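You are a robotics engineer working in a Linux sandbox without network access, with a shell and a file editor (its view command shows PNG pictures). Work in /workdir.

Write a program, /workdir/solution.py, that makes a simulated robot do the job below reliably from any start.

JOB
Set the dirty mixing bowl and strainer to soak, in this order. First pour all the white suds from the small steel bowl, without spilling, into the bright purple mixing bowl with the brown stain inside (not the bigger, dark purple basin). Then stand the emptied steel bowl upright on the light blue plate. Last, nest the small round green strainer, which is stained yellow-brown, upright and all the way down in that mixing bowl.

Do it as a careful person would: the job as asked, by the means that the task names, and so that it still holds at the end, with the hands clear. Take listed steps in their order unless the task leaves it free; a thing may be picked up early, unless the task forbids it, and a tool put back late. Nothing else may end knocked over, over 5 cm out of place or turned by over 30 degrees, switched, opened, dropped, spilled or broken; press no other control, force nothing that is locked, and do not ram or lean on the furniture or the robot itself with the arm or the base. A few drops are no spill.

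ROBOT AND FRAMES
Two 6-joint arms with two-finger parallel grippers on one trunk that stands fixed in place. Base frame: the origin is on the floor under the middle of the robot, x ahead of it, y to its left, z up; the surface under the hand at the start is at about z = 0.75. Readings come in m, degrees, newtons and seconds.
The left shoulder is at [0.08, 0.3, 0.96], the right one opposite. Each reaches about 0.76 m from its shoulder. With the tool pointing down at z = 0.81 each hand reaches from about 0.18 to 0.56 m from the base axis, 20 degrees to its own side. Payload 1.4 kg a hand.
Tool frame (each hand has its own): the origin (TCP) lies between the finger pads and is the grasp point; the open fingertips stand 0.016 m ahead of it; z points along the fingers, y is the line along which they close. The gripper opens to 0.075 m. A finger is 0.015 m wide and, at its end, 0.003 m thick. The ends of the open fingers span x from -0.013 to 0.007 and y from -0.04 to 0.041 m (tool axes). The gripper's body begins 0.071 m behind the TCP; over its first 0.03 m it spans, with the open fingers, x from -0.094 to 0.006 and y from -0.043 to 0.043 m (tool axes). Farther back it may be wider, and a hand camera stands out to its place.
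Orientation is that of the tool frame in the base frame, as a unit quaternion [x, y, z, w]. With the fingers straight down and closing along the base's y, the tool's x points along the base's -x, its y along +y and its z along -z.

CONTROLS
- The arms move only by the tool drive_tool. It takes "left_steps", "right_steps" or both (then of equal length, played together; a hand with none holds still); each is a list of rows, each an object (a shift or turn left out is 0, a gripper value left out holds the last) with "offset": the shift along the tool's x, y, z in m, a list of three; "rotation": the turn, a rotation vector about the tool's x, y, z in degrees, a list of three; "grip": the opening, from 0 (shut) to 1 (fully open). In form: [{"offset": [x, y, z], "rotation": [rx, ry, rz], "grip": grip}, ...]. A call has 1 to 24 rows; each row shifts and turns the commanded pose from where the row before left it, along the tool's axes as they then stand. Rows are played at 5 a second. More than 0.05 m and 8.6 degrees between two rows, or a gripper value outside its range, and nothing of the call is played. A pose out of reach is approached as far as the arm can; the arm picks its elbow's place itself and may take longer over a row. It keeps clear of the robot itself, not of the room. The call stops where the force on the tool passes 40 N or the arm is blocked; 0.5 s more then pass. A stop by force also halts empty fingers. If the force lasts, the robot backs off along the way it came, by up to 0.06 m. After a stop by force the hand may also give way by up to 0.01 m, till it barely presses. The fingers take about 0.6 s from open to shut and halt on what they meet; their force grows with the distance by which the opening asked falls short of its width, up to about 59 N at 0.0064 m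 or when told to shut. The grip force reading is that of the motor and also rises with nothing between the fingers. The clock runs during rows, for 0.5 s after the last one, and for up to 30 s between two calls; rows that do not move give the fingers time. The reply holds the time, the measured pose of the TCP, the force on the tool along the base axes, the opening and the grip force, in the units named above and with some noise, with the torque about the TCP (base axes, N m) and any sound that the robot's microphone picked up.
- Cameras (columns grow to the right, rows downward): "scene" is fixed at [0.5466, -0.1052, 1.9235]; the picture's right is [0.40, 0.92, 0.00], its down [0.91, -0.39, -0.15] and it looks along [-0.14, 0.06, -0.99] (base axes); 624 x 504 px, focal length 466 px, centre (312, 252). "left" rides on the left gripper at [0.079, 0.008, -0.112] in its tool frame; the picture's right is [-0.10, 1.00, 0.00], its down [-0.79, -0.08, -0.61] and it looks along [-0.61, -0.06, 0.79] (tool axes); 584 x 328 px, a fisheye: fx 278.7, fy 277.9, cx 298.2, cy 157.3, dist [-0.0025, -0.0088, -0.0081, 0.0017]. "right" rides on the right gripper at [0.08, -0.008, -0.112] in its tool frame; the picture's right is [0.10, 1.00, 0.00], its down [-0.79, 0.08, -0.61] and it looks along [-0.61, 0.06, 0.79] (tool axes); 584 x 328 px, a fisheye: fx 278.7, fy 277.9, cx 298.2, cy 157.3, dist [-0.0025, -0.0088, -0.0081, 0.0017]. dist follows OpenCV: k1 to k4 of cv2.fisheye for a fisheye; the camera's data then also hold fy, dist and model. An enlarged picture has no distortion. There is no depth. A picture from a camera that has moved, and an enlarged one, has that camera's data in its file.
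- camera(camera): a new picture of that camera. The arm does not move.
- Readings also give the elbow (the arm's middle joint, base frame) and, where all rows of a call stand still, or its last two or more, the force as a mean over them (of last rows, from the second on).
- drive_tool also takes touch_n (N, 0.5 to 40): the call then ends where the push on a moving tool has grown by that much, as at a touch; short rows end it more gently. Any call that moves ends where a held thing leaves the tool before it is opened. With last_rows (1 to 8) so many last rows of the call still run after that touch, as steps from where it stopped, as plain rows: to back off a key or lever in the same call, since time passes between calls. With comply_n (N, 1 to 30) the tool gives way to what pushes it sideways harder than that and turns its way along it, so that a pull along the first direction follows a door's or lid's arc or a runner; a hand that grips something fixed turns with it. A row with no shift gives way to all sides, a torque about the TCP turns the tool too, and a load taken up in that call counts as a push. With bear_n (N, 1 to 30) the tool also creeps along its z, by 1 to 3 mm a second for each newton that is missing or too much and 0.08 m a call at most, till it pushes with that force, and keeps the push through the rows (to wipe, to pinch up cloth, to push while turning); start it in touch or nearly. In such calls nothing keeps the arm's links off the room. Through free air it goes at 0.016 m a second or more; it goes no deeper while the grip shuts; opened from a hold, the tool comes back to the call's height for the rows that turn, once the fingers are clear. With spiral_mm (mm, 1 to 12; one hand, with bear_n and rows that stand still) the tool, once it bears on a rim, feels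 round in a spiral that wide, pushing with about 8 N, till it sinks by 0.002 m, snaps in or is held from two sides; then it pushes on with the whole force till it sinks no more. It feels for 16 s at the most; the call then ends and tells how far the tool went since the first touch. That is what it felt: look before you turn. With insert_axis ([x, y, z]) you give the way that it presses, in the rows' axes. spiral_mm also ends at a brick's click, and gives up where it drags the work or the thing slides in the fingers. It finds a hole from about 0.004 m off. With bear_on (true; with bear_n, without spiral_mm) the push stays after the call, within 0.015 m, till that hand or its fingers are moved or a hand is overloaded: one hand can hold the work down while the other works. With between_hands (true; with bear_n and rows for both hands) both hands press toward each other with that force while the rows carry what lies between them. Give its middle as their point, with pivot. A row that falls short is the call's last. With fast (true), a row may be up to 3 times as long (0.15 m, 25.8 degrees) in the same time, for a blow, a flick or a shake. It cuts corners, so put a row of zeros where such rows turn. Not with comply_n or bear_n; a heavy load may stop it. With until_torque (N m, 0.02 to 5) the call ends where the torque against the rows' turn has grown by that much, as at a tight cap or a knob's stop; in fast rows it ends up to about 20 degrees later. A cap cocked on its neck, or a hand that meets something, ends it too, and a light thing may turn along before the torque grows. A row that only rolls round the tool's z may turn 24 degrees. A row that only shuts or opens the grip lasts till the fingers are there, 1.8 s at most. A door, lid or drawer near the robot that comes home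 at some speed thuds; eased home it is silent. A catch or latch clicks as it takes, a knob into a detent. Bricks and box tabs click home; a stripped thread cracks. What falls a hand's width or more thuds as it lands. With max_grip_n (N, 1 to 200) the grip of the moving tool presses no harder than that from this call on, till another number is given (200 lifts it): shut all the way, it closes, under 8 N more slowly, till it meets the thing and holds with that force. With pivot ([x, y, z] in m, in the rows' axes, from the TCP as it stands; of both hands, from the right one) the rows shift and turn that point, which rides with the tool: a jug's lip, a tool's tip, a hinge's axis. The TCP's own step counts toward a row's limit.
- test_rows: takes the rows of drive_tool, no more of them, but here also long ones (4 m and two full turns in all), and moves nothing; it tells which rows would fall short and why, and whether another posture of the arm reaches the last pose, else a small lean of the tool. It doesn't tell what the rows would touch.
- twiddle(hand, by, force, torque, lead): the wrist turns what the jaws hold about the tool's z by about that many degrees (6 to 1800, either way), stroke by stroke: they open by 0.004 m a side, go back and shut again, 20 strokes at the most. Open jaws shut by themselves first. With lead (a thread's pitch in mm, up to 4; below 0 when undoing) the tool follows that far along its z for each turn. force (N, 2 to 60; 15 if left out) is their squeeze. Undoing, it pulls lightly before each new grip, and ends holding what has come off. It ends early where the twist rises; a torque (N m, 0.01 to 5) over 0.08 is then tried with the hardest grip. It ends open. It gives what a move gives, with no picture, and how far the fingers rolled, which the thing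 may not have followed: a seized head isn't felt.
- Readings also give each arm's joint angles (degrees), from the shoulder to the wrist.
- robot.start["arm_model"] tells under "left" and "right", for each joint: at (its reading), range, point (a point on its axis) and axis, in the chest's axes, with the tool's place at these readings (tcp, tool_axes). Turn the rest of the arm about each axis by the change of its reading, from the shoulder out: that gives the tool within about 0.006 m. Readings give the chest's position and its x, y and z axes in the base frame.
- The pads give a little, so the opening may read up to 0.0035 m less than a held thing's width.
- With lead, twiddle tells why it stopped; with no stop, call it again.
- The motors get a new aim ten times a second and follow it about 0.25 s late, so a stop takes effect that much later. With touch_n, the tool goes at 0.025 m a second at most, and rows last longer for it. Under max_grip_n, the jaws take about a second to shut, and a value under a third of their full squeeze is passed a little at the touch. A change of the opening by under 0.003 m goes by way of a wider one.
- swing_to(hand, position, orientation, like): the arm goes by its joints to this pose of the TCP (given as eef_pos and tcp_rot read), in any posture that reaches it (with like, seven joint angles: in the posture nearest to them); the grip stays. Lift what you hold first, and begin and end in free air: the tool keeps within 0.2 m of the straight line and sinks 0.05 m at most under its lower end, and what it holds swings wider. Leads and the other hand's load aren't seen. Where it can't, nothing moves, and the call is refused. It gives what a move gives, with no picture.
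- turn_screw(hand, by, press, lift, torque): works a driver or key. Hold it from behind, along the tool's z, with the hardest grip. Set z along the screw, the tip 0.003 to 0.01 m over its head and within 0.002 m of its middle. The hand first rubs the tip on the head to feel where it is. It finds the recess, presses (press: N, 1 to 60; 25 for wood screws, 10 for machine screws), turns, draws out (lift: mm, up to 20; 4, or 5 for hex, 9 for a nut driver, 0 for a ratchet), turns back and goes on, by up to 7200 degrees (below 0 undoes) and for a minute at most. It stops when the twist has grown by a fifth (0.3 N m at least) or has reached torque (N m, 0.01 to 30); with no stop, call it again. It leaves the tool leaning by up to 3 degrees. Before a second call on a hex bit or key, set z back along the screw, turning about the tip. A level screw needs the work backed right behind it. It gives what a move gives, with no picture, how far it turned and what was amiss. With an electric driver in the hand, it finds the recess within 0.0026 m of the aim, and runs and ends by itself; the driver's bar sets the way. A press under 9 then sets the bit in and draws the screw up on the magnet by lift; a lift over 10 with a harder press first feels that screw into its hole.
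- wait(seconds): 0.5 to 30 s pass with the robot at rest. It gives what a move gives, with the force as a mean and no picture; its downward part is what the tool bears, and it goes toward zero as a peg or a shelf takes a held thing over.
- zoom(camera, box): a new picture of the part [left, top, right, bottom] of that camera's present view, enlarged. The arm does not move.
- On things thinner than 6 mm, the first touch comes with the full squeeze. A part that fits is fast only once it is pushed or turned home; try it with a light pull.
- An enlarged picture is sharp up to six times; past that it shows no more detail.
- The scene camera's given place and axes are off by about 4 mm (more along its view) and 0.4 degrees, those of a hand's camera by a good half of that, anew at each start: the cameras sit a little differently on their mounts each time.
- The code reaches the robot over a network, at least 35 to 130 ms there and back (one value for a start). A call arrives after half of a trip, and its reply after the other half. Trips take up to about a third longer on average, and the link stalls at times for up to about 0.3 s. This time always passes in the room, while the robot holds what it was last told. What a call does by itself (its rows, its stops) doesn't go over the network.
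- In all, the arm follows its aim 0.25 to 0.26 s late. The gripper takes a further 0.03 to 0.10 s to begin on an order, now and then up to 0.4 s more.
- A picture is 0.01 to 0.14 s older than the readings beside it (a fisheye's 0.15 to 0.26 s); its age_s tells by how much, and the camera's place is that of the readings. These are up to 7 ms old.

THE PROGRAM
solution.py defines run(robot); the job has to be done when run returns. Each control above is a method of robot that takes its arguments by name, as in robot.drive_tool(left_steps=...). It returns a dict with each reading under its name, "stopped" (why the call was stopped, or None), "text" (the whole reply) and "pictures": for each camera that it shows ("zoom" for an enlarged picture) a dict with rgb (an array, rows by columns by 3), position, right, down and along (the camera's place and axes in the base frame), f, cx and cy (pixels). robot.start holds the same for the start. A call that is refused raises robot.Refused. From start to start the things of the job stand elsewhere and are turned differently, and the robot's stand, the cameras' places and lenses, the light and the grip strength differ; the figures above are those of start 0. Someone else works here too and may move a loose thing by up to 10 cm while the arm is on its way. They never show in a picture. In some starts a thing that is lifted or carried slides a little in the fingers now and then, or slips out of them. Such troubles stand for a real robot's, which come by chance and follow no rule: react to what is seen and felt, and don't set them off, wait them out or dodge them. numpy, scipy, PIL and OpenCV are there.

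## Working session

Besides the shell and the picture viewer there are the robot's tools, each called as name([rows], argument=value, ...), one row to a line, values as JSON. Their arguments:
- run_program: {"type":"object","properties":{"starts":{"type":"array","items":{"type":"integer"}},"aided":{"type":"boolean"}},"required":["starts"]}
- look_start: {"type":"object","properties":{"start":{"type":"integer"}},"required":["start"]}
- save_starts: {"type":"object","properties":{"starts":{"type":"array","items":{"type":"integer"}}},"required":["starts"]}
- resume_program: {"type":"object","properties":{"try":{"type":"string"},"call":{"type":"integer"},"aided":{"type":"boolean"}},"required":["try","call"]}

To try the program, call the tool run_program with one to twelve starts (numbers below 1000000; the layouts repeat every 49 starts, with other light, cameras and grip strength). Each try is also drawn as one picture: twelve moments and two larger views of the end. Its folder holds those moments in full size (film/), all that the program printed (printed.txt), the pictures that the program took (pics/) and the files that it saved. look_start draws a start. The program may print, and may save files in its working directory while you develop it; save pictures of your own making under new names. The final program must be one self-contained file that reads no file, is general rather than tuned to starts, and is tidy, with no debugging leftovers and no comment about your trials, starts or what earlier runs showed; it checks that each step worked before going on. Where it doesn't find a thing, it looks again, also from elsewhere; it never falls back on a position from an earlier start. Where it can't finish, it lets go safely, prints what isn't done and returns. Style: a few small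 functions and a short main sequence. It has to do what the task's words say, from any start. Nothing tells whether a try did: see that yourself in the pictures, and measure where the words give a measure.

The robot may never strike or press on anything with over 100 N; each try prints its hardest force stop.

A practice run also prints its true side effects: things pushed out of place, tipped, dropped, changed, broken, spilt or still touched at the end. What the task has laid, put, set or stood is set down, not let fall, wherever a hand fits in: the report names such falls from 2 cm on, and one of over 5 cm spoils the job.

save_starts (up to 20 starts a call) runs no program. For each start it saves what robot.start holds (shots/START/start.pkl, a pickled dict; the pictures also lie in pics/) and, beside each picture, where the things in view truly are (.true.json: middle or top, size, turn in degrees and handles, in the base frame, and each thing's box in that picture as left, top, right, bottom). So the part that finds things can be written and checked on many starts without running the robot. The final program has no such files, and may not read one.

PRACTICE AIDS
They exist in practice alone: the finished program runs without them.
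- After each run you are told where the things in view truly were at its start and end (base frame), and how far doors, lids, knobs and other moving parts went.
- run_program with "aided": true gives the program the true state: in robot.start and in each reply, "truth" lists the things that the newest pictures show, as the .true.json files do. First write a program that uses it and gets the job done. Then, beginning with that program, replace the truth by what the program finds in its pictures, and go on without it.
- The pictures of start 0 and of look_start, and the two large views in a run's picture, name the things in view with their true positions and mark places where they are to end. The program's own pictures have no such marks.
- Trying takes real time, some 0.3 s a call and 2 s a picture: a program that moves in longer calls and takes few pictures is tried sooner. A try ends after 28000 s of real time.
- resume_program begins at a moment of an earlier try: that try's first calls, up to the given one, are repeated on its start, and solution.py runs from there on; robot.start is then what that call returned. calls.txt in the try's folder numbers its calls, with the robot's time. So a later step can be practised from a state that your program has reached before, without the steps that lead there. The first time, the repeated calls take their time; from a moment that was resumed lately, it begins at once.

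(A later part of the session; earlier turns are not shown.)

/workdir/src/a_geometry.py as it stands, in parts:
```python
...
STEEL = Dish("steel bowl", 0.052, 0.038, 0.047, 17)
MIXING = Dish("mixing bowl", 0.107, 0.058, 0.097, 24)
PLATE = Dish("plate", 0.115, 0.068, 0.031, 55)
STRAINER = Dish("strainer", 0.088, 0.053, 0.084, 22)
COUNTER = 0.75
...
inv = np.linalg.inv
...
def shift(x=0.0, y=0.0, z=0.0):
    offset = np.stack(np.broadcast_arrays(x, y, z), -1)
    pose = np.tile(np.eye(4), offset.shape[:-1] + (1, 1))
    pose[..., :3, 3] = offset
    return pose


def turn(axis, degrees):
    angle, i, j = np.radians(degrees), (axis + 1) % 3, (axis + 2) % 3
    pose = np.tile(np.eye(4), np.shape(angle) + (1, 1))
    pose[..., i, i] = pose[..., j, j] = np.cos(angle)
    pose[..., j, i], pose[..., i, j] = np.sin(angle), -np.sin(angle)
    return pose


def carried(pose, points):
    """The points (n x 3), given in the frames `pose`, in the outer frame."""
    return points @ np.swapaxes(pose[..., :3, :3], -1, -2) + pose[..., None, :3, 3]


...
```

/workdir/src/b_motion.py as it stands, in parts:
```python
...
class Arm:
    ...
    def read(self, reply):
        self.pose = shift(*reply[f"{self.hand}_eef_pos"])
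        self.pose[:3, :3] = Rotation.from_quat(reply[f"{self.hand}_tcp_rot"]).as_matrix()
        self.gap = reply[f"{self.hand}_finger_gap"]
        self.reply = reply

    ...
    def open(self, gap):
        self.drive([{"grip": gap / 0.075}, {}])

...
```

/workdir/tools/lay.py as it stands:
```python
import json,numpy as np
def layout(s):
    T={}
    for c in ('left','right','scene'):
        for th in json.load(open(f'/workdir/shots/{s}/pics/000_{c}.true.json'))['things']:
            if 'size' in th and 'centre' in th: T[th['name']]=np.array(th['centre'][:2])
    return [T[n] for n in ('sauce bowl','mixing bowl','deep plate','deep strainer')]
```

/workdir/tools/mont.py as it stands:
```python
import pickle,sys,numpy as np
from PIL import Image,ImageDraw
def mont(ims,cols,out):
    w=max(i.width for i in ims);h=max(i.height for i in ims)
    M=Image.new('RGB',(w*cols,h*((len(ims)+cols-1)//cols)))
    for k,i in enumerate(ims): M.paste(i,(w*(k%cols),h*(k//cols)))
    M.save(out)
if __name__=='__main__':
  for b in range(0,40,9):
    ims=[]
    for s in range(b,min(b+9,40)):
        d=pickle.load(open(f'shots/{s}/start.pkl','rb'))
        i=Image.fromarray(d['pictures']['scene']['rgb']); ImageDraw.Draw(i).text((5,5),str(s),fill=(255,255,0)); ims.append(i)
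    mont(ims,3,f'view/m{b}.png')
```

```bash
cd /workdir; cat > src/c_vision.py <<'E'


# ---------------------------------------------------------------- seeing the dishes

HUES = {MIXING: (271, 24, 0.38), PLATE: (199, 12, 0.2), STRAINER: (85, 62, 0.2)}
RING = np.array([(np.cos(a), np.sin(a), 0) for a in np.radians(np.arange(0, 360, 6))])


def ramp(value, low, high):
    return np.clip((value - low) / (high - low), 0, 1)


def blurred(image, sigma):
    return cv2.GaussianBlur(image, (0, 0), sigma)


def slopes(image):
    return [cv2.Sobel(image, cv2.CV_32F, *order, scale=1 / 8) for order in ((1, 0), (0, 1))]


class View:
    """One picture, white-balanced on the counter, in which rims of known size are sought."""

    def __init__(self, picture):
        self.camera = picture
        rgb = picture["rgb"].astype(np.float32) / 255
        value = rgb.max(-1)
        pale = (rgb.min(-1) > 0.7 * value) & (value >= np.percentile(value, 55))
        rgb = blurred(rgb / (np.median(rgb[pale], 0) if pale.any() else 1), 0.7)
        self.hue, self.saturation, self.value = cv2.split(cv2.cvtColor(rgb, cv2.COLOR_RGB2HSV))
        dx, dy = slopes(np.log(rgb + 0.1))
        energy = (dx * dx + dy * dy).mean(-1) + 0.035**2
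        self.lines = np.dstack([(dx * dx - dy * dy).mean(-1), 2 * (dx * dy).mean(-1)]) / energy[..., None]

    def colour(self, dish):
        """How much each pixel looks like the dish's plastic, with small holes closed."""
        hue, width, saturation = HUES[dish]
        mask = (ramp(width - np.abs(self.hue - hue), 0, 5) * ramp(self.value, 0.1, 0.2)
                * ramp(self.saturation, saturation - 0.08, saturation + 0.08))
        return cv2.morphologyEx(mask, cv2.MORPH_CLOSE, np.ones((3, 3), np.uint8))

    def pixels(self, points):
        camera = self.camera
        axes = np.array([camera["right"], camera["down"], camera["along"]])
        x, y, z = np.moveaxis((points - camera["position"]) @ axes.T, -1, 0)
        scale = 1 / np.maximum(z, 1e-3)
        if camera.get("model") == "fisheye":
            off_axis = np.hypot(x, y) + 1e-9
            angle = np.minimum(np.arctan2(off_axis, z), 1.5)
            scale = angle * np.polyval([*camera["dist"][::-1], 1], angle**2) / off_axis
        return camera["cx"] + camera["f"] * scale * x, camera["cy"] + camera.get("fy", camera["f"]) * scale * y

    def sample(self, image, u, v):
        """The image's values at the pixels, 0 outside of it."""
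        padded = cv2.copyMakeBorder(image, 1, 1, 1, 1, cv2.BORDER_CONSTANT)
        return padded[np.clip(v + 1, 0, image.shape[0] + 1).astype(int),
                      np.clip(u + 1, 0, image.shape[1] + 1).astype(int)]

    def rim_match(self, dish, poses, blur, ring=RING):
        """For each pose of a dish, from 0 to about 1, how well the picture shows its rim there."""
        u, v = self.pixels(carried(poses, ring * (dish.radius - 0.0015)))
        nx, ny = np.roll(v, 1, -1) - np.roll(v, -1, -1), np.roll(u, -1, -1) - np.roll(u, 1, -1)
        outward = np.sign((nx * u + ny * v).sum(-1, keepdims=True)) / (np.hypot(nx, ny) + 1e-9)
        nx, ny = nx * outward, ny * outward
        line = self.sample(blurred(self.lines, blur), u, v) * np.sqrt(1 + (blur / 2.2)**2)
        match = line[..., 0] * (nx * nx - ny * ny) + line[..., 1] * 2 * nx * ny
        if dish in HUES:
            u, v = self.pixels(carried(poses, ring * dish.radius))
            step = self.sample(np.dstack(slopes(blurred(self.colour(dish), blur))), u, v)
            match = 0.3 * match - 0.7 * 2.5 * np.hypot(blur, 0.8) * (step[..., 0] * nx + step[..., 1] * ny)
        return match.mean(-1)

    def fit(self, dish, guess, pivot, spread):
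        """Best pose near a guess, and its match. `spread`: likely shifts (m) and tilts (degrees)."""
        random = np.random.default_rng(0)
        pivot = shift(*carried(inv(guess), pivot[None])[0])

        def posed(errors):
            x, y, z, roll, pitch = (errors * spread).T
            return guess @ pivot @ shift(x, y, z) @ turn(X, roll) @ turn(Y, pitch) @ inv(pivot)

        errors = random.normal(size=(5000, 5)) * 1.2
        for blur, keep in ((6, 60), (4, 40), (3, 30), (2, 20), (1.5, 15), (1.5, 10), (1.5, 6), (1.5, 1)):
            match = self.rim_match(dish, posed(errors), blur)
            best = np.argsort(0.006 * (errors**2).sum(1) - match)[:keep]
            errors, match = errors[best], match[best]
            if keep > 1:
                parents = errors[random.integers(keep, size=(3, 1200))]
                noise = random.normal(size=(1200, 5)) * random.random((1200, 1)) * 0.07 * blur
                mix = (parents[1] - parents[2]) * random.random((1200, 1)) * (random.random((1200, 1)) < 0.6)
                errors = np.vstack([errors, parents[0] + mix + noise])
        return posed(errors)[0], match[0]

    def search(self, dish, spots):
        """The pose of a dish that stands on the counter near one of the spots, and its match."""
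        poses = shift(*spots.T, COUNTER + dish.height)
        blur = 2.0 if self.camera.get("model") != "fisheye" else 5.0
        match = self.rim_match(dish, poses, blur, RING[::3])
        best = np.argsort(-match)[:400]
        poses, match = poses[best], match[best]
        if dish is STEEL:
            def around(image, radius):
                return self.sample(image, *self.pixels(carried(poses, RING * radius))).mean(-1)
            match -= around(self.colour(MIXING) + self.colour(STRAINER), 0.065)
            match -= around(ramp(self.saturation, 0.2, 0.4), 0.035) + around(ramp(self.value, 0.45, 0.25), 0.015) / 2
        guess = poses[np.argmax(match)]
        return self.fit(dish, guess, guess[:3, 3], np.array([0.005, 0.005, 0.001, 0.5, 0.5]))
E
cat > tools/vt.py <<'E'
import sys,pickle,time;sys.path+=['tools']
exec(''.join(open(f'src/{n}.py').read() for n in ('a_geometry','b_motion','c_vision')))
from lay import layout
np.set_printoptions(precision=3,suppress=True,linewidth=200)
def draw(v,d,T,im,col):
    u,w=v.pixels(carried(T,RING*d.radius))
    for a,b in zip(u,w):
        if abs(a)<2000 and abs(b)<2000: cv2.circle(im,(int(a),int(b)),1,col,-1)
if __name__=='__main__':
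    g=np.mgrid[-.1:.95:.006,-.7:.7:.006].reshape(2,-1).T
    for s in range(49):
        v=View(pickle.load(open(f'shots/{s}/start.pkl','rb'))['pictures']['scene']); o=f'{s:2d}'; t=time.time()
        for d,p in zip((STEEL,MIXING,PLATE,STRAINER),layout(s)):
            T,m=v.search(d,g); e=1000*(T[:2,3]-p); o+=f' | {e[0]:4.0f} {e[1]:4.0f} {m:.2f}'
        print(o,'%.1f'%(time.time()-t))
E
python3 tools/vt.py | paste - -
```

```text
 0 |    0   -7 0.57 |   -4   -6 0.97 |   -6   -9 0.58 |   -3   -3 0.94 1.0	 1 |    2   -0 0.78 |    3    0 0.97 |    3   -2 0.41 |    3   -2 0.95 0.9
 2 |   11   14 0.72 |    9   10 0.90 |    8    6 0.58 |    6   10 0.97 1.0	 3 |    2   -1 0.51 |    2   -1 0.97 |    2   -3 0.61 |    1   -1 0.94 0.9
 4 |   27  -35 0.37 |  -18    1 0.90 |  -20   -5 0.49 |  -20    1 0.95 0.9	 5 |    5    8 0.72 |    2    9 0.96 |    3    8 0.53 |    4    8 0.94 0.8
 6 |    9    2 0.77 |    6    2 0.98 |    5    2 0.51 |    5    3 0.95 0.9	 7 |    0   -4 0.80 |   -1   -3 0.94 |   -1   -5 0.47 |   -1   -3 0.94 0.9
 8 |    1   -0 0.80 |    1    0 0.95 |    1   -4 0.52 |    1   -1 0.95 0.9	 9 | -103  674 0.41 |    1    4 0.95 |    2    3 0.50 |    2    3 0.96 0.9
10 |    5   -2 0.79 |    4   -3 0.89 |    6   -5 0.53 |    3   -4 0.96 0.8	11 |   11   -3 0.54 |    9   -2 0.97 |   10   -5 0.56 |   10   -1 0.95 0.9
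12 |    2   -4 0.73 |   -0   -5 0.93 |    0   -6 0.57 |   -2   -4 0.96 0.9	13 |    2   -2 0.66 |    2   -2 0.97 |    1   -4 0.60 |    2   -2 0.93 0.9
14 |   -4    6 0.78 |   -5    6 0.90 |   -6    2 0.60 |   -8    5 0.94 0.8	15 | -372  -92 0.40 |    5    4 0.96 |    4    1 0.47 |    3    3 0.95 0.9
16 |   -1   -6 0.74 |   -1   -4 0.54 |    1   -2 0.43 |    1   -4 0.92 0.9	17 |   -3    9 0.44 |    6   -0 0.85 |    8   -5 0.57 |    3   -3 0.95 0.9
18 |   -1    4 0.76 |   -4    2 0.96 |   -6   -1 0.69 |   -6    5 0.93 0.9	19 |   -1   -9 0.72 |    2   -9 0.97 |    5  -13 0.59 |    1  -10 0.96 0.8
20 |    9   14 0.75 |    9   11 0.92 |    8    9 0.49 |    6   11 0.97 0.8	21 |   -7   -6 0.73 |   -7   -7 0.97 |   -7   -9 0.60 |   -7   -8 0.96 0.9
22 |  -11   -7 0.69 |  -11   -7 0.95 |  -12  -11 0.63 |  -13   -7 0.97 0.9	23 |  -77  682 0.37 |   -6    2 0.97 |   -4   -0 0.61 |   -7    1 0.95 0.9
24 |    9   17 0.66 |   -0    0 0.98 |    1   -1 0.59 |   -1   -1 0.95 1.0	25 |    8    2 0.38 |    0   -7 0.85 |   -2  -13 0.54 |   -3   -6 0.95 0.9
26 |    0   -3 0.74 |   -1   -4 0.93 |   -1   -8 0.70 |   -2   -4 0.95 0.9	27 |    1    2 0.59 |    2    1 0.97 |    3   -0 0.53 |    1    1 0.95 0.9
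28 |   -7  -14 0.62 |   -9  -15 0.94 |  -10  -19 0.51 |  -10  -15 0.95 0.8	29 |   -7    3 0.68 |   -8    4 0.68 |   -6    3 0.55 |   -8    4 0.93 0.8
30 |   -6   -3 0.76 |   -4   -4 0.97 |   -4   -8 0.55 |   -7   -6 0.96 0.9	31 |    1   -1 0.70 |    1    1 0.99 |    2    1 0.42 |    2    0 0.89 1.0
32 |   -4    6 0.67 |   -5    4 0.96 |   -6    2 0.63 |   -7    5 0.95 0.9	33 |   12    6 0.66 |   10    4 0.95 |    9    2 0.56 |   10    5 0.95 0.9
34 |    0   -1 0.67 |   -0   -1 0.98 |   -1   -3 0.58 |   -1    1 0.95 0.8	35 | -418  -57 0.38 |    1   -4 0.97 |    2   -6 0.58 |    1   -4 0.95 0.9
36 |   -4   -7 0.79 |   -4   -6 0.95 |   -3  -10 0.59 |   -5   -9 0.94 1.0	37 |    8    6 0.66 |    8    4 0.51 |   13    2 0.50 |    8    3 0.96 0.8
38 |   -3   -9 0.78 |   -4   -8 0.96 |   -5  -10 0.52 |   -5   -7 0.97 0.9	39 |   -9    3 0.51 |  -11    3 0.89 |  -12   -2 0.58 |  -16    2 0.93 0.9
40 |    2   -2 0.65 |    2   -1 0.99 |    3   -2 0.49 |    3   -2 0.92 0.9	41 |    4    5 0.68 |    7    3 0.67 |    9    3 0.64 |    8   -0 0.89 0.9
42 |   18 -244 0.37 |    1   -1 0.99 |    1   -3 0.36 |    1   -1 0.93 0.9	43 |    2  -11 0.55 |   -1  -12 0.92 |   -0  -15 0.44 |   -3  -11 0.97 0.9
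44 |   13    9 0.75 |    9    8 0.95 |   10    5 0.65 |    7    7 0.97 1.0	45 |   -1   -2 0.57 |   -2   -0 0.59 |   -1   -1 0.61 |   -3   -1 0.96 1.0
46 |    8   -2 0.56 |    7    3 0.99 |    6    2 0.59 |    8    4 0.87 0.9	47 |    3   13 0.57 |   -7   -2 0.97 |   -7   -4 0.55 |   -9   -2 0.95 0.9
48 |    5   -1 0.58 |    7   -2 0.92 |    6   -7 0.41 |    4   -3 0.95 0.9	
```

```bash
cd /workdir; cat > tools/vt2.py <<'E'
import sys;sys.path+=['tools']
from vt import *
from mont import *
NAMES={'sauce bowl':STEEL,'mixing bowl':MIXING,'deep plate':PLATE,'deep strainer':STRAINER}
L=pickle.load(open('runs/006_start0/log.pkl','rb')); ims=[]
want={'pre':[STEEL,MIXING],'mid':[STEEL],'in':[STEEL],'shut':[STEEL],'lift':[STEEL],'over':[STEEL,MIXING],'back':[STEEL,MIXING],'offer':[STEEL],'hpre':[STEEL],'hmid':[STEEL],'hin':[STEEL],'hgot':[STEEL],'phover':[STEEL,PLATE],'plow':[STEEL,PLATE],'poff':[STEEL,PLATE],'spre':[STRAINER],'smid':[STRAINER],'sin':[STRAINER],'nhover':[STRAINER,MIXING],'n50':[STRAINER,MIXING],'n20':[STRAINER,MIXING],'noff':[STRAINER,MIXING]}
show=('pre','mid','over','hpre','hmid','phover','plow','poff','spre','smid','nhover','n50')
for e in L:
    if e['tag'] in want and e['pic'].get('model'):
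        v=View(e['pic']); im=e['pic']['rgb'].copy(); tr={NAMES[t['name']]:t for t in e['truth'] if t['name'] in NAMES}; o=e['tag']
        for d in want[e['tag']]:
            g=shift(*tr[d]['centre'])@shift(z=d.height/2); t=time.time()
            T,m=v.fit(d,g,e['pose'][:3,3],np.array([.011,.011,.008,4,4])); D=inv(g)@T
            tcp=(inv(T)@e['pose'])[:3,3]
            o+=f" | {d.name[:5]} {m:.2f} d={(1000*D[:3,3]).round()} n={np.degrees(D[:2,2]).round(1)} r={1000*np.hypot(*tcp[:2]):.1f} z={1000*tcp[2]:.1f}"
            draw(v,d,g,im,(255,0,0)); draw(v,d,T,im,(0,255,0))
        print(o)
        if e['tag'] in show: i=Image.fromarray(im[:240]); ImageDraw.Draw(i).text((4,4),e['tag'],fill=(255,255,0)); ims.append(i)
print(time.time()-t)
mont(ims,3,'view/a.png')
E
python3 tools/vt2.py
```

```text
pre | steel 0.87 d=[-2. -4.  2.] n=[-0.4 -0.9] r=65.5 z=58.3 | mixin 0.51 d=[10. -4.  3.] n=[-1.1 -3.5] r=290.8 z=23.2
mid | steel 0.79 d=[-3. -2.  1.] n=[-0.4 -0.8] r=56.4 z=17.7
in | steel 0.80 d=[-4. -2.  1.] n=[-0.  -0.7] r=46.9 z=-8.2
shut | steel 0.73 d=[-2. -1. -0.] n=[ 0.5 -0.9] r=44.0 z=-7.7
lift | steel 0.74 d=[-2. -1.  1.] n=[ 3.2 -1. ] r=43.9 z=-7.9
over | steel 0.86 d=[-27.  19.  12.] n=[4.3 6.8] r=74.5 z=-16.6 | mixin 0.34 d=[-1.  8.  2.] n=[ 0.3 -3.1] r=121.0 z=80.6
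back | steel 0.83 d=[-22.  12.  13.] n=[5.9 6. ] r=69.5 z=-16.3 | mixin 0.38 d=[2. 5. 1.] n=[ 0.7 -2.9] r=109.2 z=69.0
offer | steel 0.72 d=[ 2. 10.  3.] n=[-2.1 -3.5] r=52.4 z=0.2
hpre | steel 0.74 d=[ 1. 10. -8.] n=[ 0.8 -1.5] r=78.9 z=58.3
hmid | steel 0.76 d=[ 4.  8. -7.] n=[ 0.1 -2.1] r=58.4 z=32.0
hin | steel 0.65 d=[ 3. 10. -4.] n=[ 1.6 -0.6] r=42.4 z=3.5
hgot | steel 0.79 d=[ 13.  -6. -10.] n=[-2.7 -1.9] r=61.6 z=7.9
phover | steel 0.86 d=[ -1. -13.  -8.] n=[-1.8 -0.3] r=60.6 z=8.5 | plate 0.21 d=[-9. -4. -3.] n=[4.7 0.3] r=60.0 z=114.9
plow | steel 0.82 d=[ 1. -8. -8.] n=[-0.8  0.8] r=54.6 z=8.1 | plate 0.31 d=[-3. -2. -5.] n=[4.5 0.5] r=48.3 z=50.8
poff | steel 0.80 d=[-2. -1. -6.] n=[ 5.1 -0.5] r=69.3 z=25.1 | plate 0.40 d=[-4. -2. -6.] n=[3.8 1.4] r=67.0 z=49.1
spre | strai 0.63 d=[4. 2. 4.] n=[-1.9 -2.9] r=124.1 z=56.0
smid | strai 0.63 d=[ 2. -3.  7.] n=[-1.7 -3. ] r=102.2 z=17.9
sin | strai 0.64 d=[ 1. -2.  6.] n=[-1.7 -2.5] r=82.7 z=-7.9
nhover | strai 0.55 d=[0. 3. 4.] n=[-1.4 -0.6] r=79.7 z=-5.5 | mixin 0.23 d=[1. 6. 2.] n=[ 0.9 -3.3] r=83.9 z=117.0
n50 | strai 0.61 d=[2. 4. 3.] n=[2.3 0.2] r=81.3 z=-0.8 | mixin 0.24 d=[-7.  4. 11.] n=[-2.8 -5.7] r=84.7 z=26.7
n20 | strai 0.70 d=[1. 4. 2.] n=[1.4 0.1] r=81.9 z=-0.3 | mixin 0.56 d=[-1.  3. -0.] n=[-1. -3.] r=85.6 z=9.5
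noff | strai 0.70 d=[3. 1. 2.] n=[ 0.  -1.6] r=85.4 z=24.5 | mixin 0.57 d=[-0.  1.  1.] n=[-1. -2.] r=85.4 z=17.7
0.14859366416931152
```

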